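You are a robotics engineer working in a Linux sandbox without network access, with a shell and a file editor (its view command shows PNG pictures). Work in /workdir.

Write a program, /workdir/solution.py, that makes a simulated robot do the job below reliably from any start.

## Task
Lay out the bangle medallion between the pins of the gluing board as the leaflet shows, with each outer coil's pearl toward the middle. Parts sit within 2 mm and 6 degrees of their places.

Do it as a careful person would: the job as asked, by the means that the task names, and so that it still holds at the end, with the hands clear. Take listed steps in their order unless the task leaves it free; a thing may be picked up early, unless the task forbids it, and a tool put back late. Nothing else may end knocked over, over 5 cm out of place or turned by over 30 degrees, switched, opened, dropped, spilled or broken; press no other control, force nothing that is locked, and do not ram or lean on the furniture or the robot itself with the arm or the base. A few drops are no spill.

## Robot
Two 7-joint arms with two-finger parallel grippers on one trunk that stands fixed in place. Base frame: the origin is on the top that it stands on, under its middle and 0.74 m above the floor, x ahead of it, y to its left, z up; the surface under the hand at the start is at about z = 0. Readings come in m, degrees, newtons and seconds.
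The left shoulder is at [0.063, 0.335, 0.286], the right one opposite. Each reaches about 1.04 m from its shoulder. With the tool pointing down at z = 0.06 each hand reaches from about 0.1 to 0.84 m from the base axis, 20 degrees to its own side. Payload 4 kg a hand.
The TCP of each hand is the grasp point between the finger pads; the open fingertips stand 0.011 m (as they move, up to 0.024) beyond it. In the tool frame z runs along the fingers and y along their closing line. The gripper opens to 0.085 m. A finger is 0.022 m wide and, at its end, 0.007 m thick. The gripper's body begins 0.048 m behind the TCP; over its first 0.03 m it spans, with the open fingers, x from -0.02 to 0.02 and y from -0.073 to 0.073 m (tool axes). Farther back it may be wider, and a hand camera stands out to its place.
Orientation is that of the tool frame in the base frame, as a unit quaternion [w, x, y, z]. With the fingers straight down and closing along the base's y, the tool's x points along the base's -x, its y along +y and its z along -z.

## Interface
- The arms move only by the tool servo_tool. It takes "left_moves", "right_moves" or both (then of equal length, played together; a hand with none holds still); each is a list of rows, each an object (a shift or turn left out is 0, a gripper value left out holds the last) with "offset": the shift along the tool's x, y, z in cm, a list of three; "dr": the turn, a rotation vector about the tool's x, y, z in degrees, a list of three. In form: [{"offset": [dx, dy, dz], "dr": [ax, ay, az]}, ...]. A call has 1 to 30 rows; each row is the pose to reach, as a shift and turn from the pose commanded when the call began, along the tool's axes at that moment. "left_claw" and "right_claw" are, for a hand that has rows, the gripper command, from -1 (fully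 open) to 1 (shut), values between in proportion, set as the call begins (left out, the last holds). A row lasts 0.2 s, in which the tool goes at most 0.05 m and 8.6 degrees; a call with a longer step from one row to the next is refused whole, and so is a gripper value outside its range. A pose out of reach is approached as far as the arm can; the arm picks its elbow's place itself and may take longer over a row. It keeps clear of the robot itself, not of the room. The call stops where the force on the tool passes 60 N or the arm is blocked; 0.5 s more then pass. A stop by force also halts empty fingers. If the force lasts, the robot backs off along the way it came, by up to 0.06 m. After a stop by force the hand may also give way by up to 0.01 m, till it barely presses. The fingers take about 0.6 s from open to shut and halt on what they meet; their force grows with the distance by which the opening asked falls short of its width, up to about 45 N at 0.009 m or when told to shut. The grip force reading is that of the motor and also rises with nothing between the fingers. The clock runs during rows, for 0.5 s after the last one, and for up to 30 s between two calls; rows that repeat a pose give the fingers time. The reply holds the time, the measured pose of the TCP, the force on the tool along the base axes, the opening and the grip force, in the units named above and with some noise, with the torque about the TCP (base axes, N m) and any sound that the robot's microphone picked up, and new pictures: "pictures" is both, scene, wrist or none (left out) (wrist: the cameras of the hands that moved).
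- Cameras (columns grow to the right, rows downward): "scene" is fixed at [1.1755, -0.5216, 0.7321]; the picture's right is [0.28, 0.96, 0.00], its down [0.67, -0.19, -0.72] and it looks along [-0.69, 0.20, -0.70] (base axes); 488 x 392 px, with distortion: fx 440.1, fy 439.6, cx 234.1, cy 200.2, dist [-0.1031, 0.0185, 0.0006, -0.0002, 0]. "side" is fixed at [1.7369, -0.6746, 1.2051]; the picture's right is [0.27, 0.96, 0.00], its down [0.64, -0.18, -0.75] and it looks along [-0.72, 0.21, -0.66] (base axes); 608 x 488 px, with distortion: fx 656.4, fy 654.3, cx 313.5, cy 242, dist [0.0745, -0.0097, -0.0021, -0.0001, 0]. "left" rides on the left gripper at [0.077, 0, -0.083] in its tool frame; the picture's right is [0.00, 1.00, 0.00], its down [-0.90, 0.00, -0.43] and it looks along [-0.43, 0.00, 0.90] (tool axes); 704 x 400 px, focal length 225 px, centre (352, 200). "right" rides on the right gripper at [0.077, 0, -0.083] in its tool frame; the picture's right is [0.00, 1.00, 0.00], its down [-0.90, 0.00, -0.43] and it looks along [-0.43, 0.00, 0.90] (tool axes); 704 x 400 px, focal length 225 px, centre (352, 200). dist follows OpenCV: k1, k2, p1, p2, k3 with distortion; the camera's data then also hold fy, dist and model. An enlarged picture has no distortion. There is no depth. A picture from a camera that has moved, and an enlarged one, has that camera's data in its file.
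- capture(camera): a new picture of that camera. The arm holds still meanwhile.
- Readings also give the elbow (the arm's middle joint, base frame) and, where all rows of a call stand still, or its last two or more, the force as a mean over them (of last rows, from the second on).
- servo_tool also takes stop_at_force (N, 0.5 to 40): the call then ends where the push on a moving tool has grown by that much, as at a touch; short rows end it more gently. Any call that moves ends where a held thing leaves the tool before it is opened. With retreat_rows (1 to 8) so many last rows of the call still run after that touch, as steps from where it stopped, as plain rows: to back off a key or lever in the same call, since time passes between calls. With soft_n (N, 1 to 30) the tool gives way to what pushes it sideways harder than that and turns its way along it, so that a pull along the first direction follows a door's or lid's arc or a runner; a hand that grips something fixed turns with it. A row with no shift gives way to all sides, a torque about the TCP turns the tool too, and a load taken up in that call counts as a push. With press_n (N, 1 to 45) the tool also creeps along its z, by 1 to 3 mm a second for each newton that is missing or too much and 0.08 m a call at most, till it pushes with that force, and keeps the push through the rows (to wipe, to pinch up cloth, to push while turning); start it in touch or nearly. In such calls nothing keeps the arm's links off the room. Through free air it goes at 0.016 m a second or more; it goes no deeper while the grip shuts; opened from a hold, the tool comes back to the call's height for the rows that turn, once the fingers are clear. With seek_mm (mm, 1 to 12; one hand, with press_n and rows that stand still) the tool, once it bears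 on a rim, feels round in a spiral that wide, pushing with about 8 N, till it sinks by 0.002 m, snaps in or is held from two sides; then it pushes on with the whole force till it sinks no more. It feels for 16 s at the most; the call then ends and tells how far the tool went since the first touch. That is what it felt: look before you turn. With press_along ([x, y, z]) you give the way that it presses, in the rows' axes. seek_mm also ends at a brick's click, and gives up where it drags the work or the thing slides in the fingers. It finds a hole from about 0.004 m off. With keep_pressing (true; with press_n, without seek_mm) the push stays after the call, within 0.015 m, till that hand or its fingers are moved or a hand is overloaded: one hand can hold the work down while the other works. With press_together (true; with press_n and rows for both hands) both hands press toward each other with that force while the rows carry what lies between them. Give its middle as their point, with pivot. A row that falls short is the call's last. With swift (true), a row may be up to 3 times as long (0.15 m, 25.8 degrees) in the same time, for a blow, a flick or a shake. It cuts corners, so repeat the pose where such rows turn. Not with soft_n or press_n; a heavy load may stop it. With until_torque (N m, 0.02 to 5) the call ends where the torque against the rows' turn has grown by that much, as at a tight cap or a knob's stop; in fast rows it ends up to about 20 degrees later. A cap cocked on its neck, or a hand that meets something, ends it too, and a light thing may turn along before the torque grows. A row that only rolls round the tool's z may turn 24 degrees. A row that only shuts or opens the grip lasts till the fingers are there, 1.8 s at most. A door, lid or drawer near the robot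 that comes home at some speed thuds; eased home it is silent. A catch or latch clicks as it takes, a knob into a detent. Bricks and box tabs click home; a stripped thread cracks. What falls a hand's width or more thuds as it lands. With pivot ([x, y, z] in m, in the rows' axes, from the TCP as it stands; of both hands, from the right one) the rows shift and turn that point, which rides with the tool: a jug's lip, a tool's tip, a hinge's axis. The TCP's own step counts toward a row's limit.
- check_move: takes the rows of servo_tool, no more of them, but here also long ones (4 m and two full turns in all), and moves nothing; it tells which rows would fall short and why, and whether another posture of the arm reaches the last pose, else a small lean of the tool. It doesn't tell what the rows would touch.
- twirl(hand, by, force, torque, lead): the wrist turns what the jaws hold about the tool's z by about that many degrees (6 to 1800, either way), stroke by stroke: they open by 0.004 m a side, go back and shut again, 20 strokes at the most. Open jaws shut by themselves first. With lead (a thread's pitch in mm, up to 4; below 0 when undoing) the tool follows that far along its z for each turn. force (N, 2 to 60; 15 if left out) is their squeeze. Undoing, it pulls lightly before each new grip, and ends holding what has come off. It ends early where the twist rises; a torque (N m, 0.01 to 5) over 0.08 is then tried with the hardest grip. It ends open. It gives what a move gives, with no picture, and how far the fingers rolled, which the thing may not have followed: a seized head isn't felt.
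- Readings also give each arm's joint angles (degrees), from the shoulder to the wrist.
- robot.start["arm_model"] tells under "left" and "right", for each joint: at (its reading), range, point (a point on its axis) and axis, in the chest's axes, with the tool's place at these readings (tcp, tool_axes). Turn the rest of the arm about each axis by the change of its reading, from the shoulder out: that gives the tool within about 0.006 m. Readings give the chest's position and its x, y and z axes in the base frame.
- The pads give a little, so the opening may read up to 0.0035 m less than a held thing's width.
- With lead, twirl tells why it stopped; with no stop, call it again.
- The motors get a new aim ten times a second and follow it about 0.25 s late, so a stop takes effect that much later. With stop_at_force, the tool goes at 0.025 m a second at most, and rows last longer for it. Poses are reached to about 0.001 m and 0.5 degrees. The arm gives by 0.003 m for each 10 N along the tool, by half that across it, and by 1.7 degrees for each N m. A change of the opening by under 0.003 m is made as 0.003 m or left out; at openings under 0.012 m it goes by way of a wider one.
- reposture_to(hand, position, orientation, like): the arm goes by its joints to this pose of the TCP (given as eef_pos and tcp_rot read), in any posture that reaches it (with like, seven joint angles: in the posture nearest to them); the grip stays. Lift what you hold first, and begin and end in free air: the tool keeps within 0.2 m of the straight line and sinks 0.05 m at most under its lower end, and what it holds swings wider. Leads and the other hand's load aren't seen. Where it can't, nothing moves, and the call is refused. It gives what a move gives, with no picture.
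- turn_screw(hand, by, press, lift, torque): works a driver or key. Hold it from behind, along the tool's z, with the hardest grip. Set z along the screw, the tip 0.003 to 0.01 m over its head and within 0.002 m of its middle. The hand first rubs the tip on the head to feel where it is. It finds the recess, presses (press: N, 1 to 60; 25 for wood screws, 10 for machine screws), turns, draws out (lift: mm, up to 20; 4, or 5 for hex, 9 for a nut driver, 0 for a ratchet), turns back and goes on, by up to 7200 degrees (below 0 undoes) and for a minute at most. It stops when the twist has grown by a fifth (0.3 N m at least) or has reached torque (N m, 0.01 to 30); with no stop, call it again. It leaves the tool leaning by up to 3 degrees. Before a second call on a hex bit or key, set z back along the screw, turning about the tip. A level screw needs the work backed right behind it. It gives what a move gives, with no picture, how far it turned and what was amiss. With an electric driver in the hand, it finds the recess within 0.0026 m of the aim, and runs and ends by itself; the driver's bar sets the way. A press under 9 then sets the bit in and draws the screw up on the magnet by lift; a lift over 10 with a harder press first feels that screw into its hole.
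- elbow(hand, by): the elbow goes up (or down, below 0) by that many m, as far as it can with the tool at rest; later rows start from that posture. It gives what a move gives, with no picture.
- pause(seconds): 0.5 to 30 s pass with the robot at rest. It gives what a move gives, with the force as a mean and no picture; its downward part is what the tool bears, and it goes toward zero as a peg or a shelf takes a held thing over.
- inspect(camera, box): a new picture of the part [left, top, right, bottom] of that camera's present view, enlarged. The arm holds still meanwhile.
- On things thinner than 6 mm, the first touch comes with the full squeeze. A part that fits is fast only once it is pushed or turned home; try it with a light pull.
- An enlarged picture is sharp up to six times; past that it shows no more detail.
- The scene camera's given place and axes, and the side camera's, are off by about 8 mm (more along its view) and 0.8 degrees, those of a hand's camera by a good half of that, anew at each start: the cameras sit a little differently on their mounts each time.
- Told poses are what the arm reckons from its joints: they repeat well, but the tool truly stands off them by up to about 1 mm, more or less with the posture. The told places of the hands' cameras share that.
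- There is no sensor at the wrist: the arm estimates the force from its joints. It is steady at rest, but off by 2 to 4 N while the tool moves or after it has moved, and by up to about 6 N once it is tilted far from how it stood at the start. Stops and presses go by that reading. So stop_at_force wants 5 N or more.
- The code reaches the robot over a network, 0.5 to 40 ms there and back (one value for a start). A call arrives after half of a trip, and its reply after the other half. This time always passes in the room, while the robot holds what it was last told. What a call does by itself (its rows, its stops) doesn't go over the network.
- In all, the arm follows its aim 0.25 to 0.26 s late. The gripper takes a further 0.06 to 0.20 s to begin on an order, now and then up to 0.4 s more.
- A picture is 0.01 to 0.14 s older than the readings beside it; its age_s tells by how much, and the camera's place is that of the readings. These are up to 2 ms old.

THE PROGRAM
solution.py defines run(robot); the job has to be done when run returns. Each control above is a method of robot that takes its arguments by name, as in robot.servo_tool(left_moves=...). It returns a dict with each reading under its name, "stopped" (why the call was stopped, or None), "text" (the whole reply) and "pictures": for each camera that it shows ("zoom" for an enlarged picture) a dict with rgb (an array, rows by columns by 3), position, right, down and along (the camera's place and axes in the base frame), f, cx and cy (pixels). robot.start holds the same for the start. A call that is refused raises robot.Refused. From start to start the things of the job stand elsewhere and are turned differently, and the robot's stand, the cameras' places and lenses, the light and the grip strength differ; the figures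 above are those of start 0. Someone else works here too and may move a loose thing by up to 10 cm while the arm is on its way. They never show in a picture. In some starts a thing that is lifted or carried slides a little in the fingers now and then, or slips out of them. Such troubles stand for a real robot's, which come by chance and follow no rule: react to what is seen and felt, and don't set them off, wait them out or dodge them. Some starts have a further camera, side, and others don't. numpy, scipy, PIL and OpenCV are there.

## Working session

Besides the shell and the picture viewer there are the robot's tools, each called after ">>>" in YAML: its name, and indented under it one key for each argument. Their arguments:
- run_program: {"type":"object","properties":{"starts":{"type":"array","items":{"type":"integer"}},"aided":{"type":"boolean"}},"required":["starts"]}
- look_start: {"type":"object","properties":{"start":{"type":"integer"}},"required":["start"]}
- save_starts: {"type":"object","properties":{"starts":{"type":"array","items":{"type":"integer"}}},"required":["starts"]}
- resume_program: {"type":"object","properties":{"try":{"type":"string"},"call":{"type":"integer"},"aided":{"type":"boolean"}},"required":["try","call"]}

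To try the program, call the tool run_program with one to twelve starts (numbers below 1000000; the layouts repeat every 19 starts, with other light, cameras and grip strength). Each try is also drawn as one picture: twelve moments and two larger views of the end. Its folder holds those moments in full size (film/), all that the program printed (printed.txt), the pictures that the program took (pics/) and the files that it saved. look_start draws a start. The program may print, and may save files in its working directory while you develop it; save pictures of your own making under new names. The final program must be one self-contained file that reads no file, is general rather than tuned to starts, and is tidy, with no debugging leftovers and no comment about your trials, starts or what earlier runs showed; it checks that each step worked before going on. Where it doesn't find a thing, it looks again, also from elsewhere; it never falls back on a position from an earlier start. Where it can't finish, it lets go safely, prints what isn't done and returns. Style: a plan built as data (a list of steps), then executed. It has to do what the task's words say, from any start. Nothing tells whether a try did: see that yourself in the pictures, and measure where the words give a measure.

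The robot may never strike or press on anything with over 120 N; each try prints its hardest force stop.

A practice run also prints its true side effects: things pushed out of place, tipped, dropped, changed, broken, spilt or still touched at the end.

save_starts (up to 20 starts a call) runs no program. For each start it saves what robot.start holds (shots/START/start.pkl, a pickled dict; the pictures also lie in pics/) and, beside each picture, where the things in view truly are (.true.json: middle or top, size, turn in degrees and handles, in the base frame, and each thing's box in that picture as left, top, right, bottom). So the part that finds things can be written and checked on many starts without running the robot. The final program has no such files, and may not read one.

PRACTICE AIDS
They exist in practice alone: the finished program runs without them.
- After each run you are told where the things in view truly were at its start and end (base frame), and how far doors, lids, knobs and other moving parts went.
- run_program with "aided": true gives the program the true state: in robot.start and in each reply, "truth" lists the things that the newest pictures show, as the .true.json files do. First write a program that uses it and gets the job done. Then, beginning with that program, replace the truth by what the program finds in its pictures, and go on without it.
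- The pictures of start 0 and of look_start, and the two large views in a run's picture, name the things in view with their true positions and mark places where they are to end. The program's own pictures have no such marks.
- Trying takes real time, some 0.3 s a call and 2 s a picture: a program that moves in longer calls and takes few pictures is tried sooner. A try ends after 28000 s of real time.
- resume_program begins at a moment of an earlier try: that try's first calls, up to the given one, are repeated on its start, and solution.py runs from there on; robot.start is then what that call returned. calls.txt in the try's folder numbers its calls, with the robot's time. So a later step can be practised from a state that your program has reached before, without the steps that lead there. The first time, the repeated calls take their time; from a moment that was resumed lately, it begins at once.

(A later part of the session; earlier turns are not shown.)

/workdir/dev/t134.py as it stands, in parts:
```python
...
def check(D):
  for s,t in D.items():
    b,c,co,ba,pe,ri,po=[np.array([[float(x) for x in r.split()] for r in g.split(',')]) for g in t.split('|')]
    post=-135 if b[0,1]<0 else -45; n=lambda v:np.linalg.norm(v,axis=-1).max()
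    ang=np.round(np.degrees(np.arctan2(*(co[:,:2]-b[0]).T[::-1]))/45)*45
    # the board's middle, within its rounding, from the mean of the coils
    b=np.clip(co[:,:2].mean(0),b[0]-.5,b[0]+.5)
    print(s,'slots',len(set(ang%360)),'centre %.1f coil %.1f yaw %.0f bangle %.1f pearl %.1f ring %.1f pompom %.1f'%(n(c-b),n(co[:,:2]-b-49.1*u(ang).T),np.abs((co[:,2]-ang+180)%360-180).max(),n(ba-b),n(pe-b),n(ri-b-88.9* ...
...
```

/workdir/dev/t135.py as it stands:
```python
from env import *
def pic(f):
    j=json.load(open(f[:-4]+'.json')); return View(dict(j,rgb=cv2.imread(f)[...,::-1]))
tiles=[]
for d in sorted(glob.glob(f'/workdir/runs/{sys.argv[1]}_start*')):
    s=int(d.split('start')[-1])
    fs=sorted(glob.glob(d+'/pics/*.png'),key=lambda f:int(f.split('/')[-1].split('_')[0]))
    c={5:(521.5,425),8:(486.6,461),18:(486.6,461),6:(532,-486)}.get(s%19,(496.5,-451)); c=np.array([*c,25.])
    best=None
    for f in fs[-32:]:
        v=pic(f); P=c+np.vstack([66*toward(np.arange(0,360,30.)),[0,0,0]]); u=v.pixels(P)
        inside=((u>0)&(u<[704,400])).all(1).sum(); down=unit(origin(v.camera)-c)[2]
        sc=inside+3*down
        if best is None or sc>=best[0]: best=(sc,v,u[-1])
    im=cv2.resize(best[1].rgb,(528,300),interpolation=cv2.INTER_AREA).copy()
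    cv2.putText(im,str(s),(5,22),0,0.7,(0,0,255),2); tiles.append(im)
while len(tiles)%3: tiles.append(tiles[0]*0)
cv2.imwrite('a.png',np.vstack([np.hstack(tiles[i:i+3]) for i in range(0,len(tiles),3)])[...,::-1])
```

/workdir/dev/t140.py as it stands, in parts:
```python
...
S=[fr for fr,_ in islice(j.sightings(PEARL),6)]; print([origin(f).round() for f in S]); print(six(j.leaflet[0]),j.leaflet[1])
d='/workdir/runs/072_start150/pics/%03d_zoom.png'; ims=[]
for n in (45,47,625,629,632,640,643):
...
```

>>> run_program:
  starts: [171,172,173,174,175,176,177,178,207,226,189,195]

```text
start 171: the program ran to its end; ended at 734 s after 688 calls; force stops 0; side effects: none; picture: runs/074_start171/film.png
truly, at the start (base frame, m): pink centre piece middle [0.549, -0.249, 0.006], turned -138.0 degrees; pearl coil middle [0.689, -0.446, 0.005], turned -61.0 degrees; pearl coil middle [0.734, -0.521, 0.005], turned 164.0 degrees; pearl coil middle [0.627, -0.505, 0.005], turned -111.0 degrees; pearl coil middle [0.676, -0.568, 0.005], turned -42.0 degrees; pearl coil middle [0.57, -0.546, 0.005], turned 76.0 degrees; pearl coil middle [0.6, -0.595, 0.005], turned -76.0 degrees; pearl coil middle [0.532, -0.61, 0.005], turned 139.0 degrees; pearl coil middle [0.667, -0.643, 0.005], turned 58.0 degrees; thin bangle middle [0.416, -0.162, 0.018], turned 138.0 degrees; thin bangle middle [0.35, -0.234, 0.018], turned 138.0 degrees; thin bangle middle [0.284, -0.306, 0.018], turned 138.0 degrees; loose pearl middle [0.464, -0.318, 0.017], turned 162.0 degrees; hanging ring middle [0.372, -0.367, 0.004], turned 129.0 degrees; tight pompom middle [0.156, -0.417, 0.017], turned -93.0 degrees; medallion leaflet middle [0.321, -0.633, 0.133], turned 134.0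 degrees
truly, at the end (base frame, m): pink centre piece middle [0.496, -0.451, 0.024], turned -161.0 degrees; pearl coil middle [0.546, -0.451, 0.023], turned 2.0 degrees; pearl coil middle [0.461, -0.416, 0.023], turned 134.0 degrees; pearl coil middle [0.496, -0.5, 0.023], turned -89.0 degrees; pearl coil middle [0.531, -0.416, 0.023], turned 46.0 degrees; pearl coil middle [0.461, -0.486, 0.023], turned -137.0 degrees; pearl coil middle [0.531, -0.486, 0.023], turned -44.0 degrees; pearl coil middle [0.497, -0.402, 0.023], turned 89.0 degrees; pearl coil middle [0.447, -0.451, 0.023], turned -180.0 degrees; thin bangle middle [0.498, -0.451, 0.027], turned 101.0 degrees; thin bangle middle [0.497, -0.452, 0.024], turned 108.0 degrees; thin bangle middle [0.496, -0.45, 0.021], turned 118.0 degrees; loose pearl middle [0.496, -0.451, 0.024], turned 146.0 degrees; hanging ring middle [0.433, -0.513, 0.022], turned 112.0 degrees; tight pompom middle [0.557, -0.39, 0.035], turned -35.0 degrees; gluing board middle [0.496, -0.451, 0.016], turned 135.0 degrees
coil 2: it is no longer where it was.
bangle 1: it doesn't lie on its seat yet.
bangle 2: it doesn't lie on its seat yet.
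bangle 3: it doesn't lie on its seat yet.
hanging ring: it doesn't go down between the pins.
The medallion is laid out.

start 172: the program ran to its end; ended at 607 s after 546 calls; force stops 0; side effects: none; picture: runs/074_start172/film.png
truly, at the start (base frame, m): pink centre piece middle [0.471, -0.198, 0.006], turned -44.0 degrees; pearl coil middle [0.626, -0.338, 0.005], turned -53.0 degrees; pearl coil middle [0.658, -0.469, 0.005], turned 154.0 degrees; pearl coil middle [0.626, -0.521, 0.005], turned -130.0 degrees; pearl coil middle [0.735, -0.457, 0.005], turned -51.0 degrees; pearl coil middle [0.564, -0.565, 0.005], turned 78.0 degrees; pearl coil middle [0.624, -0.606, 0.005], turned -108.0 degrees; pearl coil middle [0.518, -0.627, 0.005], turned 147.0 degrees; pearl coil middle [0.682, -0.566, 0.005], turned 64.0 degrees; thin bangle middle [0.347, -0.234, 0.018], turned 138.0 degrees; thin bangle middle [0.281, -0.306, 0.018], turned 138.0 degrees; thin bangle middle [0.215, -0.379, 0.018], turned 138.0 degrees; hanging ring middle [0.387, -0.317, 0.004], turned 105.0 degrees; tight pompom middle [0.304, -0.405, 0.017], turned -93.0 degrees; medallion leaflet middle [0.223, -0.666, 0.133], turned 137.0 degrees; gluing board middle [0.497, -0.451, 0.016], turned 135.0 degrees
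truly, at the end (base frame, m): pink centre piece middle [0.497, -0.451, 0.024], turned -74.0 degrees; pearl coil middle [0.531, -0.416, 0.023], turned 46.0 degrees; pearl coil middle [0.546, -0.451, 0.023], turned 0.0 degrees; pearl coil middle [0.531, -0.486, 0.023], turned -42.0 degrees; pearl coil middle [0.448, -0.45, 0.023], turned -180.0 degrees; pearl coil middle [0.462, -0.486, 0.023], turned -135.0 degrees; pearl coil middle [0.497, -0.402, 0.023], turned 89.0 degrees; pearl coil middle [0.496, -0.5, 0.023], turned -91.0 degrees; pearl coil middle [0.462, -0.416, 0.023], turned 135.0 degrees; thin bangle middle [0.497, -0.45, 0.024], turned 104.0 degrees; thin bangle middle [0.496, -0.45, 0.021], turned 122.0 degrees; thin bangle middle [0.497, -0.45, 0.027], turned 138.0 degrees; loose pearl middle [0.496, -0.45, 0.024], turned 122.0 degrees; hanging ring middle [0.434, -0.513, 0.022], turned 75.0 degrees; tight pompom middle [0.558, -0.39, 0.035], turned -85.0 degrees; gluing board middle [0.497, -0.451, 0.016], turned 135.0 degrees
coil 3: the fingers closed on nothing.
bangle 2: it doesn't lie on its seat yet.
The medallion is laid out.

start 173: the program ran to its end; ended at 571 s after 526 calls; force stops 0; side effects: none; picture: runs/074_start173/film.png
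truly, at the start (base frame, m): pink centre piece middle [0.563, -0.248, 0.006], turned -111.0 degrees; pearl coil middle [0.675, -0.386, 0.005], turned -74.0 degrees; pearl coil middle [0.7, -0.515, 0.005], turned 136.0 degrees; pearl coil middle [0.656, -0.462, 0.005], turned -155.0 degrees; pearl coil middle [0.687, -0.573, 0.005], turned -49.0 degrees; pearl coil middle [0.589, -0.551, 0.005], turned 69.0 degrees; pearl coil middle [0.637, -0.639, 0.005], turned -81.0 degrees; pearl coil middle [0.488, -0.639, 0.005], turned 132.0 degrees; pearl coil middle [0.53, -0.664, 0.005], turned 39.0 degrees; thin bangle middle [0.37, -0.241, 0.018], turned 133.0 degrees; thin bangle middle [0.299, -0.308, 0.018], turned 133.0 degrees; thin bangle middle [0.227, -0.375, 0.018], turned 133.0 degrees; loose pearl middle [0.475, -0.284, 0.017], turned 138.0 degrees; hanging ring middle [0.401, -0.363, 0.004], turned 168.0 degrees; tight pompom middle [0.314, -0.538, 0.017], turned 159.0 degrees; gluing board middle [0.497, -0.451, 0.016], turned 135.0 degrees
truly, at the end (base frame, m): pink centre piece middle [0.497, -0.451, 0.024], turned -134.0 degrees; pearl coil middle [0.545, -0.451, 0.023], turned 0.0 degrees; pearl coil middle [0.531, -0.416, 0.023], turned 44.0 degrees; pearl coil middle [0.531, -0.486, 0.023], turned -46.0 degrees; pearl coil middle [0.497, -0.402, 0.023], turned 90.0 degrees; pearl coil middle [0.462, -0.485, 0.023], turned -135.0 degrees; pearl coil middle [0.448, -0.45, 0.023], turned 180.0 degrees; pearl coil middle [0.496, -0.5, 0.023], turned -89.0 degrees; pearl coil middle [0.462, -0.416, 0.023], turned 136.0 degrees; thin bangle middle [0.497, -0.45, 0.024], turned 104.0 degrees; thin bangle middle [0.496, -0.45, 0.021], turned 101.0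 degrees; thin bangle middle [0.496, -0.451, 0.027], turned 118.0 degrees; loose pearl middle [0.496, -0.452, 0.024], turned 115.0 degrees; hanging ring middle [0.434, -0.514, 0.022], turned 145.0 degrees; tight pompom middle [0.557, -0.39, 0.035], turned -171.0 degrees; gluing board middle [0.497, -0.451, 0.016], turned 135.0 degrees
coil 1: it doesn't lie on its seat yet.
bangle 2: it doesn't lie on its seat yet.
The medallion is laid out.

start 174: the program ran to its end; ended at 1278 s after 1104 calls; force stops 0; side effects: none; picture: runs/074_start174/film.png
truly, at the start (base frame, m): pink centre piece middle [0.46, -0.265, 0.006], turned 142.0 degrees; pearl coil middle [0.683, -0.399, 0.005], turned -58.0 degrees; pearl coil middle [0.717, -0.478, 0.005], turned -163.0 degrees; pearl coil middle [0.608, -0.501, 0.005], turned -153.0 degrees; pearl coil middle [0.652, -0.467, 0.005], turned -60.0 degrees; pearl coil middle [0.571, -0.574, 0.005], turned 91.0 degrees; pearl coil middle [0.683, -0.597, 0.005], turned -111.0 degrees; pearl coil middle [0.528, -0.621, 0.005], turned 153.0 degrees; pearl coil middle [0.658, -0.653, 0.005], turned 32.0 degrees; thin bangle middle [0.384, -0.176, 0.018], turned 135.0 degrees; thin bangle middle [0.315, -0.245, 0.018], turned 135.0 degrees; thin bangle middle [0.246, -0.315, 0.018], turned 135.0 degrees; loose pearl middle [0.414, -0.347, 0.017], turned 132.0 degrees; hanging ring middle [0.341, -0.418, 0.004], turned 139.0 degrees; tight pompom middle [0.581, -0.293, 0.017], turned -172.0 degrees; medallion leaflet middle [0.291, -0.598, 0.133], turned 133.0 degrees
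truly, at the end (base frame, m): pink centre piece middle [0.498, -0.454, 0.024], turned 121.0 degrees; pearl coil middle [0.547, -0.453, 0.023], turned 3.0 degrees; pearl coil middle [0.532, -0.419, 0.023], turned 42.0 degrees; pearl coil middle [0.499, -0.503, 0.023], turned -89.0 degrees; pearl coil middle [0.533, -0.488, 0.023], turned -42.0 degrees; pearl coil middle [0.464, -0.489, 0.023], turned -138.0 degrees; pearl coil middle [0.463, -0.419, 0.023], turned 137.0 degrees; pearl coil middle [0.497, -0.405, 0.023], turned 91.0 degrees; pearl coil middle [0.449, -0.454, 0.023], turned 178.0 degrees; thin bangle middle [0.498, -0.453, 0.027], turned 83.0 degrees; thin bangle middle [0.499, -0.454, 0.021], turned 99.0 degrees; thin bangle middle [0.498, -0.454, 0.024], turned 117.0 degrees; loose pearl middle [0.498, -0.454, 0.024], turned 121.0 degrees; hanging ring middle [0.435, -0.517, 0.022], turned 131.0 degrees; tight pompom middle [0.558, -0.393, 0.035], turned 174.0 degrees; gluing board middle [0.497, -0.453, 0.016], turned 135.0 degrees
coil 2: the arm stopped short (stopped in row 5 (right hand): the held thing left the tool; the commanded pose is now the measured one).
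coil 2: it doesn't lie on its seat yet.
coil 3: it doesn't lie on its seat yet.
coil 4: it doesn't lie on its seat yet.
coil 8: it doesn't go down between the pins.
bangle 1: it doesn't lie on its seat yet.
coil 6: it doesn't lie on its seat yet.
coil 7: it doesn't go down between the pins.
coil 7: it doesn't go down between the pins.
pearl: it doesn't lie on its seat yet.
coil 1: the fingers can't get at it.
coil 8: the fingers closed on nothing.
coil 8: it doesn't lie on its seat yet.
coil 8: it doesn't lie on its seat yet.
coil 8: it doesn't lie on its seat yet.
coil 8: the fingers can't get at it.
The medallion is laid out.

start 175: the program ran to its end; ended at 569 s after 518 calls; force stops 0; side effects: none; picture: runs/074_start175/film.png
truly, at the start (base frame, m): pink centre piece middle [0.493, -0.253, 0.006], turned -163.0 degrees; pearl coil middle [0.659, -0.469, 0.005], turned -72.0 degrees; pearl coil middle [0.737, -0.492, 0.005], turned 161.0 degrees; pearl coil middle [0.629, -0.515, 0.005], turned -152.0 degrees; pearl coil middle [0.694, -0.565, 0.005], turned -23.0 degrees; pearl coil middle [0.548, -0.567, 0.005], turned 67.0 degrees; pearl coil middle [0.607, -0.606, 0.005], turned -108.0 degrees; pearl coil middle [0.492, -0.629, 0.005], turned 36.0 degrees; pearl coil middle [0.642, -0.668, 0.005], turned 57.0 degrees; thin bangle middle [0.389, -0.163, 0.018], turned 135.0 degrees; thin bangle middle [0.32, -0.232, 0.018], turned 135.0 degrees; thin bangle middle [0.251, -0.302, 0.018], turned 135.0 degrees; loose pearl middle [0.403, -0.307, 0.017], turned 128.0 degrees; hanging ring middle [0.346, -0.383, 0.004], turned -23.0 degrees; tight pompom middle [0.251, -0.431, 0.017], turned 74.0 degrees; gluing board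 middle [0.497, -0.451, 0.016], turned 135.0 degrees
truly, at the end (base frame, m): pink centre piece middle [0.496, -0.451, 0.024], turned 162.0 degrees; pearl coil middle [0.546, -0.451, 0.023], turned 1.0 degrees; pearl coil middle [0.462, -0.416, 0.023], turned 134.0 degrees; pearl coil middle [0.531, -0.486, 0.023], turned -45.0 degrees; pearl coil middle [0.497, -0.402, 0.023], turned 92.0 degrees; pearl coil middle [0.462, -0.486, 0.023], turned -137.0 degrees; pearl coil middle [0.531, -0.416, 0.023], turned 48.0 degrees; pearl coil middle [0.496, -0.5, 0.023], turned -88.0 degrees; pearl coil middle [0.447, -0.451, 0.023], turned -180.0 degrees; thin bangle middle [0.497, -0.45, 0.027], turned 89.0 degrees; thin bangle middle [0.497, -0.451, 0.021], turned 99.0 degrees; thin bangle middle [0.497, -0.45, 0.024], turned 104.0 degrees; loose pearl middle [0.497, -0.451, 0.024], turned 109.0 degrees; hanging ring middle [0.434, -0.515, 0.022], turned 17.0 degrees; tight pompom middle [0.557, -0.39, 0.035], turned 98.0 degrees; gluing board middle [0.497, -0.451, 0.016], turned 135.0 degrees
bangle 2: it doesn't lie on its seat yet.
pearl: it doesn't lie on its seat yet.
The medallion is laid out.

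start 176: the program ran to its end; ended at 590 s after 525 calls; force stops 0; side effects: none; picture: runs/074_start176/film.png
truly, at the start (base frame, m): pink centre piece middle [0.302, 0.409, 0.006], turned -66.0 degrees; pearl coil middle [0.509, 0.624, 0.005], turned 48.0 degrees; pearl coil middle [0.589, 0.66, 0.005], turned -70.0 degrees; pearl coil middle [0.537, 0.574, 0.005], turned -34.0 degrees; pearl coil middle [0.622, 0.613, 0.005], turned 44.0 degrees; pearl coil middle [0.605, 0.519, 0.005], turned 162.0 degrees; pearl coil middle [0.744, 0.447, 0.005], turned -34.0 degrees; pearl coil middle [0.663, 0.323, 0.005], turned -156.0 degrees; pearl coil middle [0.709, 0.505, 0.005], turned 130.0 degrees; thin bangle middle [0.287, 0.283, 0.018], turned -132.0 degrees; thin bangle middle [0.359, 0.217, 0.018], turned -132.0 degrees; thin bangle middle [0.431, 0.151, 0.018], turned -132.0 degrees; loose pearl middle [0.432, 0.317, 0.017], turned -129.0 degrees; hanging ring middle [0.439, 0.595, 0.004], turned -53.0 degrees; tight pompom middle [0.537, 0.211, 0.017], turned -80.0 degrees; gluing board middle [0.522, 0.426, 0.016], turned -135.0 degrees
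truly, at the end (base frame, m): pink centre piece middle [0.522, 0.425, 0.024], turned -69.0 degrees; pearl coil middle [0.522, 0.475, 0.023], turned 94.0 degrees; pearl coil middle [0.521, 0.376, 0.023], turned -90.0 degrees; pearl coil middle [0.556, 0.46, 0.023], turned 48.0 degrees; pearl coil middle [0.487, 0.46, 0.023], turned 137.0 degrees; pearl coil middle [0.571, 0.425, 0.023], turned 0.0 degrees; pearl coil middle [0.487, 0.391, 0.023], turned -136.0 degrees; pearl coil middle [0.556, 0.39, 0.023], turned -46.0 degrees; pearl coil middle [0.473, 0.426, 0.023], turned 179.0 degrees; thin bangle middle [0.523, 0.425, 0.024], turned -101.0 degrees; thin bangle middle [0.522, 0.427, 0.021], turned -102.0 degrees; thin bangle middle [0.522, 0.426, 0.027], turned -94.0 degrees; loose pearl middle [0.521, 0.426, 0.024], turned -108.0 degrees; hanging ring middle [0.585, 0.363, 0.022], turned -83.0 degrees; tight pompom middle [0.462, 0.486, 0.035], turned -57.0 degrees; gluing board middle [0.522, 0.425, 0.016], turned -135.0 degrees
coil 4: it doesn't lie on its seat yet.
bangle 1: it doesn't lie on its seat yet.
pearl: it doesn't lie on its seat yet.
The medallion is laid out.

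start 177: the program ran to its end; ended at 586 s after 553 calls; force stops 0; side effects: none; picture: runs/074_start177/film.png
truly, at the start (base frame, m): pink centre piece middle [0.438, -0.384, 0.006], turned 126.0 degrees; pearl coil middle [0.708, -0.509, 0.005], turned -61.0 degrees; pearl coil middle [0.798, -0.505, 0.005], turned -178.0 degrees; pearl coil middle [0.66, -0.56, 0.005], turned -130.0 degrees; pearl coil middle [0.723, -0.575, 0.005], turned -53.0 degrees; pearl coil middle [0.607, -0.605, 0.005], turned 103.0 degrees; pearl coil middle [0.652, -0.655, 0.005], turned -117.0 degrees; pearl coil middle [0.449, -0.65, 0.005], turned 157.0 degrees; pearl coil middle [0.667, -0.713, 0.005], turned 32.0 degrees; thin bangle middle [0.404, -0.232, 0.018], turned 141.0 degrees; thin bangle middle [0.342, -0.308, 0.018], turned 141.0 degrees; thin bangle middle [0.28, -0.384, 0.018], turned 141.0 degrees; hanging ring middle [0.309, -0.479, 0.004], turned -16.0 degrees; tight pompom middle [0.517, -0.689, 0.017], turned 109.0 degrees; gluing board middle [0.532, -0.486, 0.016], turned 135.0 degrees; bangle rest middle [0.342, -0.308, 0.008], turned 141.0 degrees
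truly, at the end (base frame, m): pink centre piece middle [0.532, -0.486, 0.024], turned 119.0 degrees; pearl coil middle [0.566, -0.521, 0.023], turned -42.0 degrees; pearl coil middle [0.532, -0.437, 0.023], turned 89.0 degrees; pearl coil middle [0.531, -0.535, 0.023], turned -87.0 degrees; pearl coil middle [0.581, -0.486, 0.023], turned -2.0 degrees; pearl coil middle [0.497, -0.452, 0.023], turned 134.0 degrees; pearl coil middle [0.566, -0.452, 0.023], turned 44.0 degrees; pearl coil middle [0.496, -0.521, 0.023], turned -135.0 degrees; pearl coil middle [0.482, -0.486, 0.023], turned 180.0 degrees; thin bangle middle [0.532, -0.486, 0.027], turned 103.0 degrees; thin bangle middle [0.531, -0.486, 0.021], turned 111.0 degrees; thin bangle middle [0.531, -0.486, 0.024], turned 133.0 degrees; loose pearl middle [0.532, -0.486, 0.024], turned 99.0 degrees; hanging ring middle [0.468, -0.55, 0.022], turned -25.0 degrees; tight pompom middle [0.591, -0.426, 0.035], turned 123.0 degrees; gluing board middle [0.531, -0.486, 0.016], turned 135.0 degrees
bangle 1: it doesn't lie on its seat yet.
The medallion is laid out.

start 178: the program ran to its end; ended at 636 s after 624 calls; force stops 0; side effects: none; picture: runs/074_start178/film.png
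truly, at the start (base frame, m): pink centre piece middle [0.459, -0.291, 0.006], turned 149.0 degrees; pearl coil middle [0.667, -0.444, 0.005], turned -54.0 degrees; pearl coil middle [0.718, -0.42, 0.005], turned -177.0 degrees; pearl coil middle [0.635, -0.511, 0.005], turned -137.0 degrees; pearl coil middle [0.728, -0.494, 0.005], turned -45.0 degrees; pearl coil middle [0.568, -0.549, 0.005], turned 61.0 degrees; pearl coil middle [0.687, -0.597, 0.005], turned -105.0 degrees; pearl coil middle [0.496, -0.652, 0.005], turned 157.0 degrees; pearl coil middle [0.525, -0.601, 0.005], turned 18.0 degrees; thin bangle middle [0.393, -0.192, 0.018], turned 130.0 degrees; thin bangle middle [0.318, -0.255, 0.018], turned 130.0 degrees; thin bangle middle [0.243, -0.317, 0.018], turned 130.0 degrees; loose pearl middle [0.366, -0.381, 0.017], turned 134.0 degrees; hanging ring middle [0.629, -0.321, 0.004], turned -93.0 degrees; tight pompom middle [0.294, -0.406, 0.017], turned -44.0 degrees; gluing board middle [0.497, -0.451, 0.016], turned 135.0 degrees
truly, at the end (base frame, m): pink centre piece middle [0.497, -0.451, 0.024], turned 126.0 degrees; pearl coil middle [0.545, -0.451, 0.023], turned 1.0 degrees; pearl coil middle [0.531, -0.416, 0.023], turned 43.0 degrees; pearl coil middle [0.531, -0.485, 0.023], turned -43.0 degrees; pearl coil middle [0.496, -0.402, 0.023], turned 92.0 degrees; pearl coil middle [0.462, -0.486, 0.023], turned -136.0 degrees; pearl coil middle [0.447, -0.451, 0.023], turned -180.0 degrees; pearl coil middle [0.462, -0.416, 0.023], turned 134.0 degrees; pearl coil middle [0.497, -0.5, 0.023], turned -86.0 degrees; thin bangle middle [0.496, -0.451, 0.024], turned 94.0 degrees; thin bangle middle [0.497, -0.45, 0.021], turned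 101.0 degrees; thin bangle middle [0.496, -0.451, 0.027], turned 102.0 degrees; loose pearl middle [0.497, -0.451, 0.024], turned 127.0 degrees; hanging ring middle [0.435, -0.514, 0.022], turned -130.0 degrees; tight pompom middle [0.557, -0.391, 0.035], turned -29.0 degrees; gluing board middle [0.497, -0.451, 0.016], turned 135.0 degrees
coil 2: it doesn't lie on its seat yet.
coil 5: it doesn't lie on its seat yet.
bangle 1: it doesn't lie on its seat yet.
bangle 3: it doesn't lie on its seat yet.
The medallion is laid out.

start 207: the program ran to its end; ended at 582 s after 551 calls; force stops 0; side effects: none; picture: runs/074_start207/film.png
truly, at the start (base frame, m): pink centre piece middle [0.574, -0.249, 0.006], turned -141.0 degrees; pearl coil middle [0.695, -0.412, 0.005], turned -20.0 degrees; pearl coil middle [0.748, -0.526, 0.005], turned 145.0 degrees; pearl coil middle [0.621, -0.532, 0.005], turned -139.0 degrees; pearl coil middle [0.687, -0.514, 0.005], turned -20.0 degrees; pearl coil middle [0.561, -0.56, 0.005], turned 70.0 degrees; pearl coil middle [0.506, -0.665, 0.005], turned -101.0 degrees; pearl coil middle [0.525, -0.597, 0.005], turned 147.0 degrees; pearl coil middle [0.647, -0.58, 0.005], turned 46.0 degrees; thin bangle middle [0.417, -0.195, 0.018], turned 134.0 degrees; thin bangle middle [0.346, -0.263, 0.018], turned 134.0 degrees; thin bangle middle [0.275, -0.33, 0.018], turned 134.0 degrees; loose pearl middle [0.445, -0.253, 0.017], turned 44.0 degrees; hanging ring middle [0.332, -0.167, 0.004], turned -59.0 degrees; tight pompom middle [0.313, -0.427, 0.017], turned 123.0 degrees; medallion leaflet middle [0.34, -0.743, 0.133], turned 128.0 degrees
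truly, at the end (base frame, m): pink centre piece middle [0.496, -0.45, 0.024], turned -163.0 degrees; pearl coil middle [0.531, -0.416, 0.023], turned 44.0 degrees; pearl coil middle [0.448, -0.451, 0.023], turned -178.0 degrees; pearl coil middle [0.53, -0.486, 0.023], turned -44.0 degrees; pearl coil middle [0.545, -0.451, 0.023], turned 2.0 degrees; pearl coil middle [0.462, -0.485, 0.023], turned -136.0 degrees; pearl coil middle [0.462, -0.416, 0.023], turned 134.0 degrees; pearl coil middle [0.496, -0.501, 0.023], turned -91.0 degrees; pearl coil middle [0.496, -0.402, 0.023], turned 90.0 degrees; thin bangle middle [0.497, -0.45, 0.027], turned 97.0 degrees; thin bangle middle [0.497, -0.451, 0.021], turned 104.0 degrees; thin bangle middle [0.497, -0.451, 0.024], turned 127.0 degrees; loose pearl middle [0.497, -0.451, 0.024], turned 14.0 degrees; hanging ring middle [0.433, -0.514, 0.022], turned -118.0 degrees; tight pompom middle [0.557, -0.39, 0.035], turned 139.0 degrees; gluing board middle [0.496, -0.451, 0.016], turned 135.0 degrees
bangle 1: it doesn't lie on its seat yet.
bangle 3: it doesn't lie on its seat yet.
pompom: it doesn't lie on its seat yet.
The medallion is laid out.

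start 226: the program ran to its end; ended at 787 s after 742 calls; force stops 0; side effects: none; picture: runs/074_start226/film.png
truly, at the start (base frame, m): pink centre piece middle [0.574, -0.249, 0.006], turned -141.0 degrees; pearl coil middle [0.695, -0.412, 0.005], turned -20.0 degrees; pearl coil middle [0.748, -0.526, 0.005], turned 145.0 degrees; pearl coil middle [0.621, -0.532, 0.005], turned -139.0 degrees; pearl coil middle [0.687, -0.514, 0.005], turned -20.0 degrees; pearl coil middle [0.561, -0.56, 0.005], turned 70.0 degrees; pearl coil middle [0.506, -0.665, 0.005], turned -101.0 degrees; pearl coil middle [0.525, -0.597, 0.005], turned 147.0 degrees; pearl coil middle [0.647, -0.58, 0.005], turned 46.0 degrees; thin bangle middle [0.417, -0.195, 0.018], turned 134.0 degrees; thin bangle middle [0.346, -0.263, 0.018], turned 134.0 degrees; thin bangle middle [0.275, -0.33, 0.018], turned 134.0 degrees; loose pearl middle [0.445, -0.253, 0.017], turned 44.0 degrees; hanging ring middle [0.332, -0.167, 0.004], turned -59.0 degrees; tight pompom middle [0.313, -0.427, 0.017], turned 123.0 degrees; medallion leaflet middle [0.34, -0.743, 0.133], turned 128.0 degrees
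truly, at the end (base frame, m): pink centre piece middle [0.496, -0.451, 0.024], turned -164.0 degrees; pearl coil middle [0.531, -0.417, 0.024], turned 42.0 degrees; pearl coil middle [0.447, -0.451, 0.023], turned -179.0 degrees; pearl coil middle [0.53, -0.486, 0.023], turned -47.0 degrees; pearl coil middle [0.545, -0.451, 0.023], turned 2.0 degrees; pearl coil middle [0.461, -0.486, 0.023], turned -136.0 degrees; pearl coil middle [0.461, -0.416, 0.023], turned 134.0 degrees; pearl coil middle [0.497, -0.5, 0.023], turned -89.0 degrees; pearl coil middle [0.496, -0.402, 0.023], turned 91.0 degrees; thin bangle middle [0.497, -0.451, 0.027], turned 97.0 degrees; thin bangle middle [0.496, -0.452, 0.021], turned 104.0 degrees; thin bangle middle [0.496, -0.451, 0.024], turned 141.0 degrees; loose pearl middle [0.496, -0.452, 0.024], turned 18.0 degrees; hanging ring middle [0.434, -0.514, 0.022], turned -141.0 degrees; tight pompom middle [0.557, -0.391, 0.035], turned 155.0 degrees; gluing board middle [0.496, -0.451, 0.016], turned 135.0 degrees
coil 2: the fingers closed on nothing.
coil 2: it doesn't lie on its seat yet.
bangle 1: it doesn't lie on its seat yet.
bangle 2: it doesn't lie on its seat yet.
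pearl: it doesn't lie on its seat yet.
pompom: it doesn't lie on its seat yet.
The medallion is laid out.

start 189: the program ran to its end; ended at 611 s after 581 calls; force stops 0; side effects: none; picture: runs/074_start189/film.png
truly, at the start (base frame, m): pink centre piece middle [0.306, 0.448, 0.006], turned -119.0 degrees; pearl coil middle [0.404, 0.621, 0.005], turned 23.0 degrees; pearl coil middle [0.532, 0.678, 0.005], turned -133.0 degrees; pearl coil middle [0.536, 0.587, 0.005], turned -40.0 degrees; pearl coil middle [0.601, 0.669, 0.005], turned 47.0 degrees; pearl coil middle [0.501, 0.627, 0.005], turned -165.0 degrees; pearl coil middle [0.6, 0.557, 0.005], turned -16.0 degrees; pearl coil middle [0.668, 0.484, 0.005], turned -135.0 degrees; pearl coil middle [0.672, 0.566, 0.005], turned 97.0 degrees; thin bangle middle [0.237, 0.339, 0.018], turned -134.0 degrees; thin bangle middle [0.307, 0.271, 0.018], turned -134.0 degrees; thin bangle middle [0.377, 0.202, 0.018], turned -134.0 degrees; loose pearl middle [0.323, 0.351, 0.017], turned -162.0 degrees; hanging ring middle [0.39, 0.379, 0.004], turned -51.0 degrees; tight pompom middle [0.461, 0.247, 0.017], turned -20.0 degrees; gluing board middle [0.487, 0.461, 0.016], turned -135.0 degrees
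truly, at the end (base frame, m): pink centre piece middle [0.487, 0.461, 0.024], turned -129.0 degrees; pearl coil middle [0.487, 0.51, 0.023], turned 88.0 degrees; pearl coil middle [0.452, 0.496, 0.023], turned 136.0 degrees; pearl coil middle [0.536, 0.461, 0.023], turned 4.0 degrees; pearl coil middle [0.487, 0.412, 0.023], turned -92.0 degrees; pearl coil middle [0.522, 0.496, 0.023], turned 46.0 degrees; pearl coil middle [0.521, 0.426, 0.023], turned -42.0 degrees; pearl coil middle [0.437, 0.461, 0.023], turned 179.0 degrees; pearl coil middle [0.452, 0.426, 0.023], turned -137.0 degrees; thin bangle middle [0.487, 0.46, 0.024], turned -99.0 degrees; thin bangle middle [0.487, 0.462, 0.021], turned -96.0 degrees; thin bangle middle [0.487, 0.46, 0.027], turned -96.0 degrees; loose pearl middle [0.487, 0.462, 0.024], turned -147.0 degrees; hanging ring middle [0.55, 0.398, 0.022], turned -52.0 degrees; tight pompom middle [0.426, 0.522, 0.035], turned 26.0 degrees; gluing board middle [0.487, 0.461, 0.016], turned -135.0 degrees
coil 2: it doesn't lie on its seat yet.
bangle 1: it doesn't lie on its seat yet.
bangle 2: it doesn't lie on its seat yet.
bangle 3: it doesn't lie on its seat yet.
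The medallion is laid out.

start 195: the program ran to its end; ended at 658 s after 598 calls; force stops 0; side effects: none; picture: runs/074_start195/film.png
truly, at the start (base frame, m): pink centre piece middle [0.302, 0.409, 0.006], turned -66.0 degrees; pearl coil middle [0.509, 0.624, 0.005], turned 48.0 degrees; pearl coil middle [0.589, 0.66, 0.005], turned -70.0 degrees; pearl coil middle [0.537, 0.574, 0.005], turned -34.0 degrees; pearl coil middle [0.622, 0.613, 0.005], turned 44.0 degrees; pearl coil middle [0.605, 0.519, 0.005], turned 162.0 degrees; pearl coil middle [0.744, 0.447, 0.005], turned -34.0 degrees; pearl coil middle [0.663, 0.323, 0.005], turned -156.0 degrees; pearl coil middle [0.709, 0.505, 0.005], turned 130.0 degrees; thin bangle middle [0.287, 0.283, 0.018], turned -132.0 degrees; thin bangle middle [0.359, 0.217, 0.018], turned -132.0 degrees; thin bangle middle [0.431, 0.151, 0.018], turned -132.0 degrees; loose pearl middle [0.432, 0.317, 0.017], turned -129.0 degrees; hanging ring middle [0.439, 0.595, 0.004], turned -53.0 degrees; tight pompom middle [0.537, 0.211, 0.017], turned -80.0 degrees; bangle rest middle [0.359, 0.217, 0.008], turned -132.0 degrees
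truly, at the end (base frame, m): pink centre piece middle [0.521, 0.425, 0.024], turned -73.0 degrees; pearl coil middle [0.523, 0.474, 0.023], turned 94.0 degrees; pearl coil middle [0.521, 0.377, 0.023], turned -91.0 degrees; pearl coil middle [0.571, 0.426, 0.023], turned 2.0 degrees; pearl coil middle [0.488, 0.46, 0.023], turned 136.0 degrees; pearl coil middle [0.557, 0.391, 0.023], turned -47.0 degrees; pearl coil middle [0.487, 0.391, 0.023], turned -136.0 degrees; pearl coil middle [0.473, 0.425, 0.023], turned 180.0 degrees; pearl coil middle [0.556, 0.459, 0.023], turned 44.0 degrees; thin bangle middle [0.521, 0.425, 0.024], turned -101.0 degrees; thin bangle middle [0.521, 0.425, 0.021], turned -103.0 degrees; thin bangle middle [0.522, 0.425, 0.027], turned -95.0 degrees; loose pearl middle [0.522, 0.426, 0.024], turned -114.0 degrees; hanging ring middle [0.585, 0.364, 0.022], turned -57.0 degrees; tight pompom middle [0.462, 0.486, 0.035], turned -43.0 degrees; gluing board middle [0.522, 0.426, 0.016], turned -135.0 degrees
coil 1: it is no longer where it was.
coil 4: it doesn't lie on its seat yet.
bangle 1: it doesn't lie on its seat yet.
bangle 2: it doesn't lie on its seat yet.
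The medallion is laid out.
```

```bash
cd /workdir/dev; cat > t148.py <<'E'
from t134 import check
D={171:"496 -451|496 -451|546 -451 2,461 -416 134,496 -500 -89,531 -416 46,461 -486 -137,531 -486 -44,497 -402 89,447 -451 -180|498 -451,497 -452,496 -450|496 -451|433 -513|557 -390",
172:"497 -451|497 -451|531 -416 46,546 -451 0,531 -486 -42,448 -450 -180,462 -486 -135,497 -402 89,496 -500 -91,462 -416 135|497 -450,496 -450,497 -450|496 -450|434 -513|558 -390",
173:"497 -451|497 -451|545 -451 0,531 -416 44,531 -486 -46,497 -402 90,462 -485 -135,448 -450 180,496 -500 -89,462 -416 136|497 -450,496 -450,496 -451|496 -452|434 -514|557 -390",
174:"497 -453|498 -454|547 -453 3,532 -419 42,499 -503 -89,533 -488 -42,464 -489 -138,463 -419 137,497 -405 91,449 -454 178|498 -453,499 -454,498 -454|498 -454|435 -517|558 -393",
175:"497 -451|496 -451|546 -451 1,462 -416 134,531 -486 -45,497 -402 92,462 -486 -137,531 -416 48,496 -500 -88,447 -451 -180|497 -450,497 -451,497 -450|497 -451|434 -515|557 -390",
176:"522 425|522 425|522 475 94,521 376 -90,556 460 48,487 460 137,571 425 0,487 391 -136,556 390 -46,473 426 179|523 425,522 427,522 426|521 426|585 363|462 486",
177:"531 -486|532 -486|566 -521 -42,532 -437 89,531 -535 -87,581 -486 -2,497 -452 134,566 -452 44,496 -521 -135,482 -486 180|532 -486,531 -486,531 -486|532 -486|468 -550|591 -426",
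178:"497 -451|497 -451|545 -451 1,531 -416 43,531 -485 -43,496 -402 92,462 -486 -136,447 -451 -180,462 -416 134,497 -500 -86|496 -451,497 -450,496 -451|497 -451|435 -514|557 -391",
207:"496 -451|496 -450|531 -416 44,448 -451 -178,530 -486 -44,545 -451 2,462 -485 -136,462 -416 134,496 -501 -91,496 -402 90|497 -450,497 -451,497 -451|497 -451|433 -514|557 -390",
226:"496 -451|496 -451|531 -417 42,447 -451 -179,530 -486 -47,545 -451 2,461 -486 -136,461 -416 134,497 -500 -89,496 -402 91|497 -451,496 -452,496 -451|496 -452|434 -514|557 -391",
189:"487 461|487 461|487 510 88,452 496 136,536 461 4,487 412 -92,522 496 46,521 426 -42,437 461 179,452 426 -137|487 460,487 462,487 460|487 462|550 398|426 522",
195:"522 426|521 425|523 474 94,521 377 -91,571 426 2,488 460 136,557 391 -47,487 391 -136,473 425 180,556 459 44|521 425,521 425,522 425|522 426|585 364|462 486"}
check(D)
E
python t148.py; python t135.py 074; cat t110.py; cat t111.py; head -5 /workdir/runs/074_start174/calls.txt | cut -c1-200
```

```text
171 slots 8 centre 0.2 coil 0.8 yaw 2 bangle 1.8 pearl 0.2 ring 0.9 pompom 0.5
172 slots 8 centre 0.4 coil 1.0 yaw 3 bangle 1.1 pearl 1.1 ring 0.8 pompom 0.9
173 slots 8 centre 0.6 coil 1.0 yaw 1 bangle 0.9 pearl 1.3 ring 0.5 pompom 0.2
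174 slots 8 centre 0.7 coil 1.6 yaw 3 bangle 1.6 pearl 0.7 ring 0.7 pompom 0.0
175 slots 8 centre 0.5 coil 0.5 yaw 3 bangle 1.1 pearl 0.5 ring 1.2 pompom 0.5
176 slots 8 centre 0.5 coil 0.8 yaw 4 bangle 1.7 pearl 0.9 ring 0.7 pompom 0.9
177 slots 8 centre 0.7 coil 0.7 yaw 3 bangle 0.7 pearl 0.7 ring 1.0 pompom 0.9
178 slots 8 centre 0.5 coil 0.6 yaw 4 bangle 1.0 pearl 0.5 ring 1.4 pompom 0.7
207 slots 8 centre 1.0 coil 1.0 yaw 2 bangle 1.2 pearl 0.8 ring 0.4 pompom 0.5
226 slots 8 centre 0.1 coil 1.0 yaw 3 bangle 1.0 pearl 0.9 ring 0.9 pompom 0.6
189 slots 8 centre 0.2 coil 0.6 yaw 4 bangle 1.0 pearl 1.0 ring 0.4 pompom 0.5
195 slots 8 centre 1.1 coil 1.4 yaw 4 bangle 1.1 pearl 0.5 ring 1.4 pompom 0.5
from env import *
run,a,b=sys.argv[1],int(sys.argv[2]),int(sys.argv[3]); cols=int(sys.argv[4]) if len(sys.argv)>4 else 5; step=int(sys.argv[5]) if len(sys.argv)>5 else 1
d='/workdir/runs/'+run
fs=sorted(glob.glob(d+'/pics/*.png'),key=lambda f:int(f.split('/')[-1].split('_')[0]))
T={int(l.split()[0]):float(l.split()[1]) for l in open(d+'/calls.txt') if l.split()[0].isdigit()}
L=[]; w=1500//cols; h=w*400//704
for f in [f for f in fs if a<=int(f.split('/')[-1].split('_')[0])<=b][::step]:
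    n=int(f.split('/')[-1].split('_')[0]); im=cv2.resize(cv2.imread(f),(w,h),interpolation=cv2.INTER_AREA)
    cv2.putText(im,'%d t%.0f'%(n,T.get(n,0)),(3,14),0,0.5,(0,0,255),2); L.append(im)
while len(L)%cols: L.append(0*L[0])
cv2.imwrite('a.png',np.vstack([np.hstack(L[i:i+cols]) for i in range(0,len(L),cols)])); print(len(L))
from env import *
run=sys.argv[1]; cols=int(sys.argv[2]); ns=[int(x) for x in sys.argv[3:]]
d='/workdir/runs/'+run
L=[]; w=1500//cols; h=w*400//704
for n in ns:
    f=glob.glob(d+'/pics/%03d_*.png'%n)[0]; im=cv2.resize(cv2.imread(f),(w,h),interpolation=cv2.INTER_AREA)
    cv2.putText(im,'%d'%n,(3,14),0,0.5,(0,0,255),2); L.append(im)
while len(L)%cols: L.append(0*L[0])
cv2.imwrite('a.png',np.vstack([np.hstack(L[i:i+cols]) for i in range(0,len(L),cols)]))
1 3.4 s servo_tool
2 5.9 s servo_tool
3 7.6 s servo_tool
4 10.3 s servo_tool
5 11.3 s servo_tool
```

View /workdir/dev/a.png

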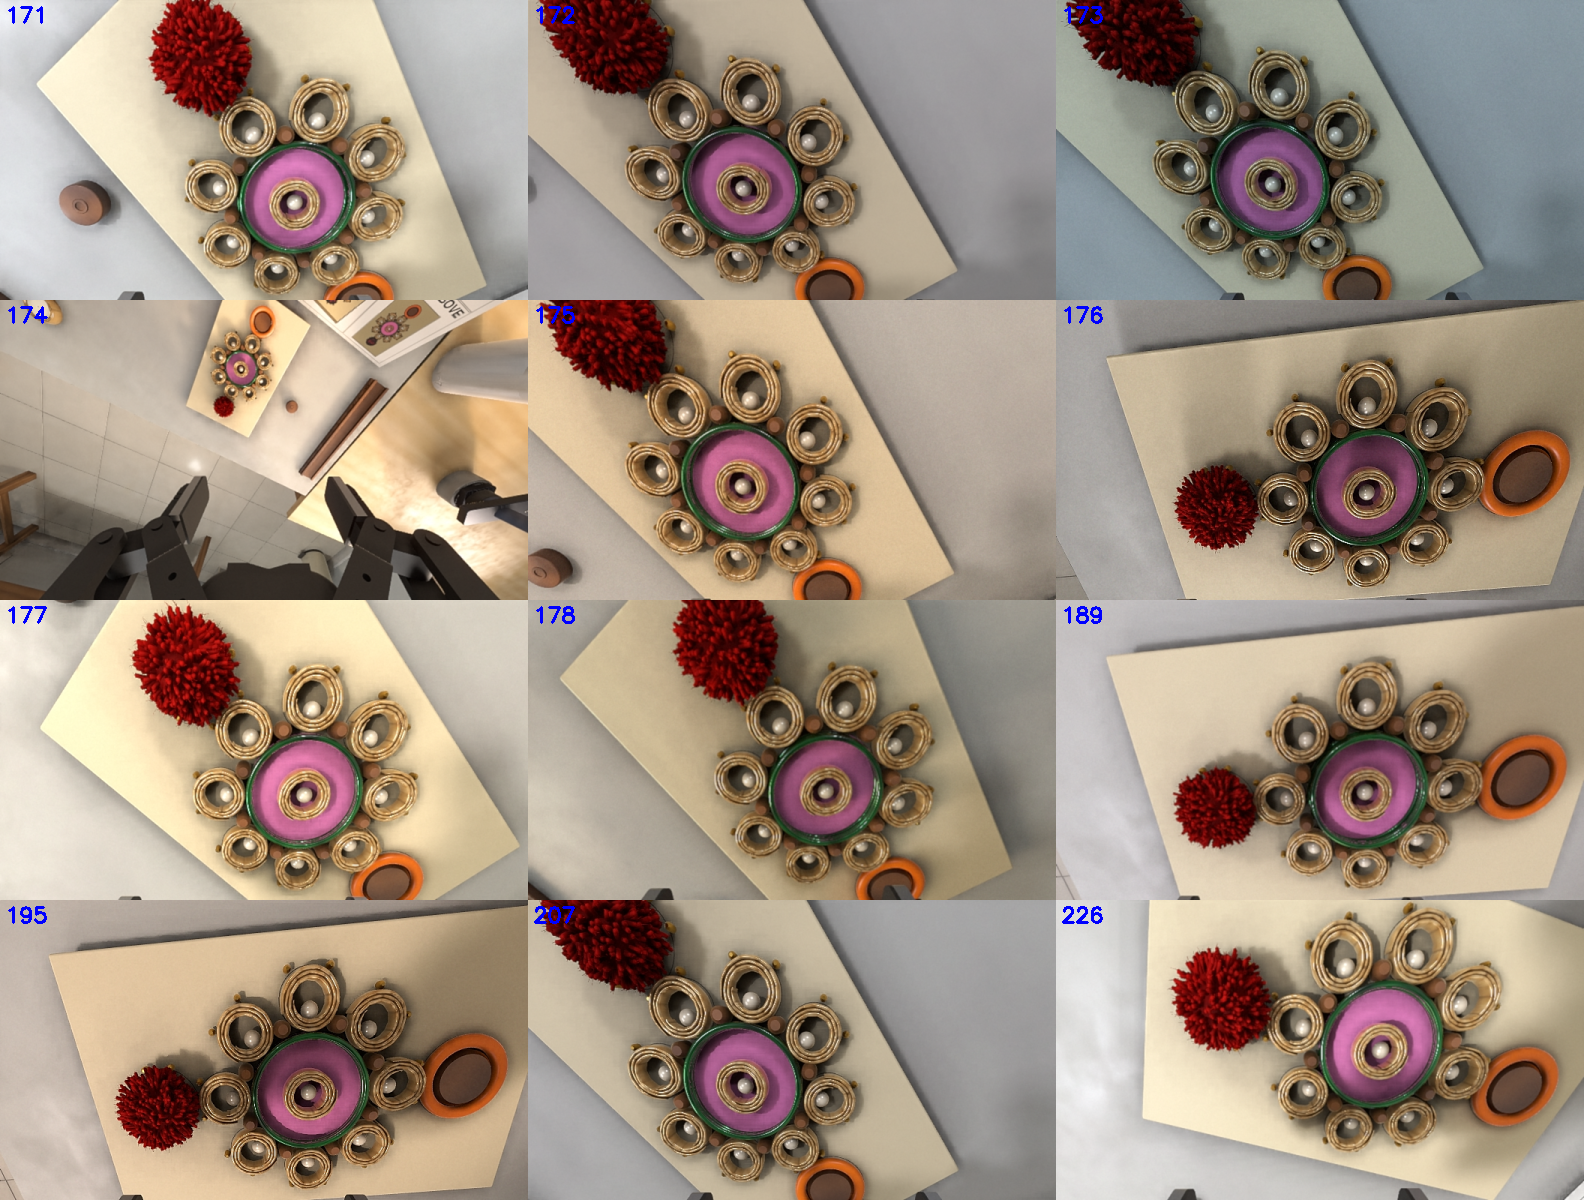

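```bash
cd /workdir/dev; cat fr.py; ls /workdir/runs/074_start174; ls /workdir/runs/074_start174/pics | wc -l; ls /workdir/runs/074_start174/pics | sort -n | tr '\n' ' ' | sed 's/_zoom.png//g; s/[0-9]*_[a-z]*.json//g' | cut -c1-2500
```

```text
from env import *
class Final:
    def __init__(s,run,guess):
        s.d='/workdir/runs/'+run
        s.fs={int(f.split('/')[-1].split('_')[0]):f for f in glob.glob(s.d+'/pics/*.png') if not f.split('/')[-1].startswith('000')}
        s.ns=sorted(s.fs); s.mount=np.eye(4); s.cast=0.0; s.board=guess; S=[]
        for n in [n for n in s.ns if 'zoom' in s.fs[n]][:5]:
            v=s.view(n); f=refit_board(v,s.board)
            if f.count>120:
                S.append((v.told,inverse(v.camera)@f.frame)); s.mount,s.board=solve_mount(S)
                patch=apply(f.frame,lattice(*[np.arange(-20,21,4)]*2,[0])); c=np.nanmedian(v.colours(patch[None])[0],0); s.cast=s.cast+c-c.mean()-CREAM
        print('cal',len(S),six(s.mount),origin(s.board),yaw_of(s.board))
    def view(s,n):
        f=s.fs[n]; j=json.load(open(f[:-4]+'.json')); return View(dict(j,rgb=cv2.imread(f)[...,::-1]),s.mount,s.cast)
calls.txt
film
film.png
pics
printed.txt
solution.py
736
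 000_left.png  000_right.png  000_scene.png  000_side.png  008_right.png  010  014  017  022  027  030_right.png  031  034_right.png  035  039_right.png  040  042_right.png  043  046  048  050  053  065  066  069  073  074  076  078  088  089  094  100  101  103  106  116  118  121  128  129  142  145  146  148  149  150  152  155  161  162  167  171  172  174  175  176  179  181  188  189  194  205  208  209  212  213  214  216  218  227  228  234  243  244  246  249  256  257  260  264  265  267  270  278  279  282  285  286  289  291  301  302  305  309  313  320  335  337  340  342  347  354  355  361  371  372  374  376  382  383  388  399  400  404  405  407  409  411  414  415  417  425  426  430  431  434  436  445  446  454  460  461  464  465  467  470  477  478  482  486  487  490  491  493  495  497  505  506  512  516  517  519  521  528  529  537  542  545  546  548  550  556  557  565  569  577  584  585  587  589  590  591  593  594  595  597  598  599  601  602  603  605  606  607  609  610  611  614  621  622  628  632  638  639  641  642  643  645  646  647  650  657  658  663  672  676  687  705  707  708  709  711  724  725  729  734  739  746  762  766_right.png  767  769_right.png  770  774_right.png  775  777_right.png  778  780  781  783  786  793  794  802  813  822  831  835  836  839  840  841  843  845  846  850  851  853  855  856  862  876  877  879  881  882  884  897  898  900  901  902  904  906  907  909  911  912  913  917  919  920  921  923  924  925  927  928  929  931  932  933  935  936  937  939  940  941  943  944  945  947  948  949  951  963  966  968  969  970  972  978  979  993  997  1005  1006  1008  1009  1010  1012  1021  1022  1027  1031  1032  1034  1035  1036  1038  1044  1045  1050  1058  1062  1066  1067  1069  1070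  1071  1075  1078_right.png  1079  1081_right.png  1082  1085_right.png  1086  1088_right.png  1089  1091  1092  1093  1095  1103  1104  1112  1117  1118  1120  1123  1124  1127  1128  1130  1141  1142  1145  1146  1148  1150  1151  1153  1154  1155  1157  1159  1160 
```

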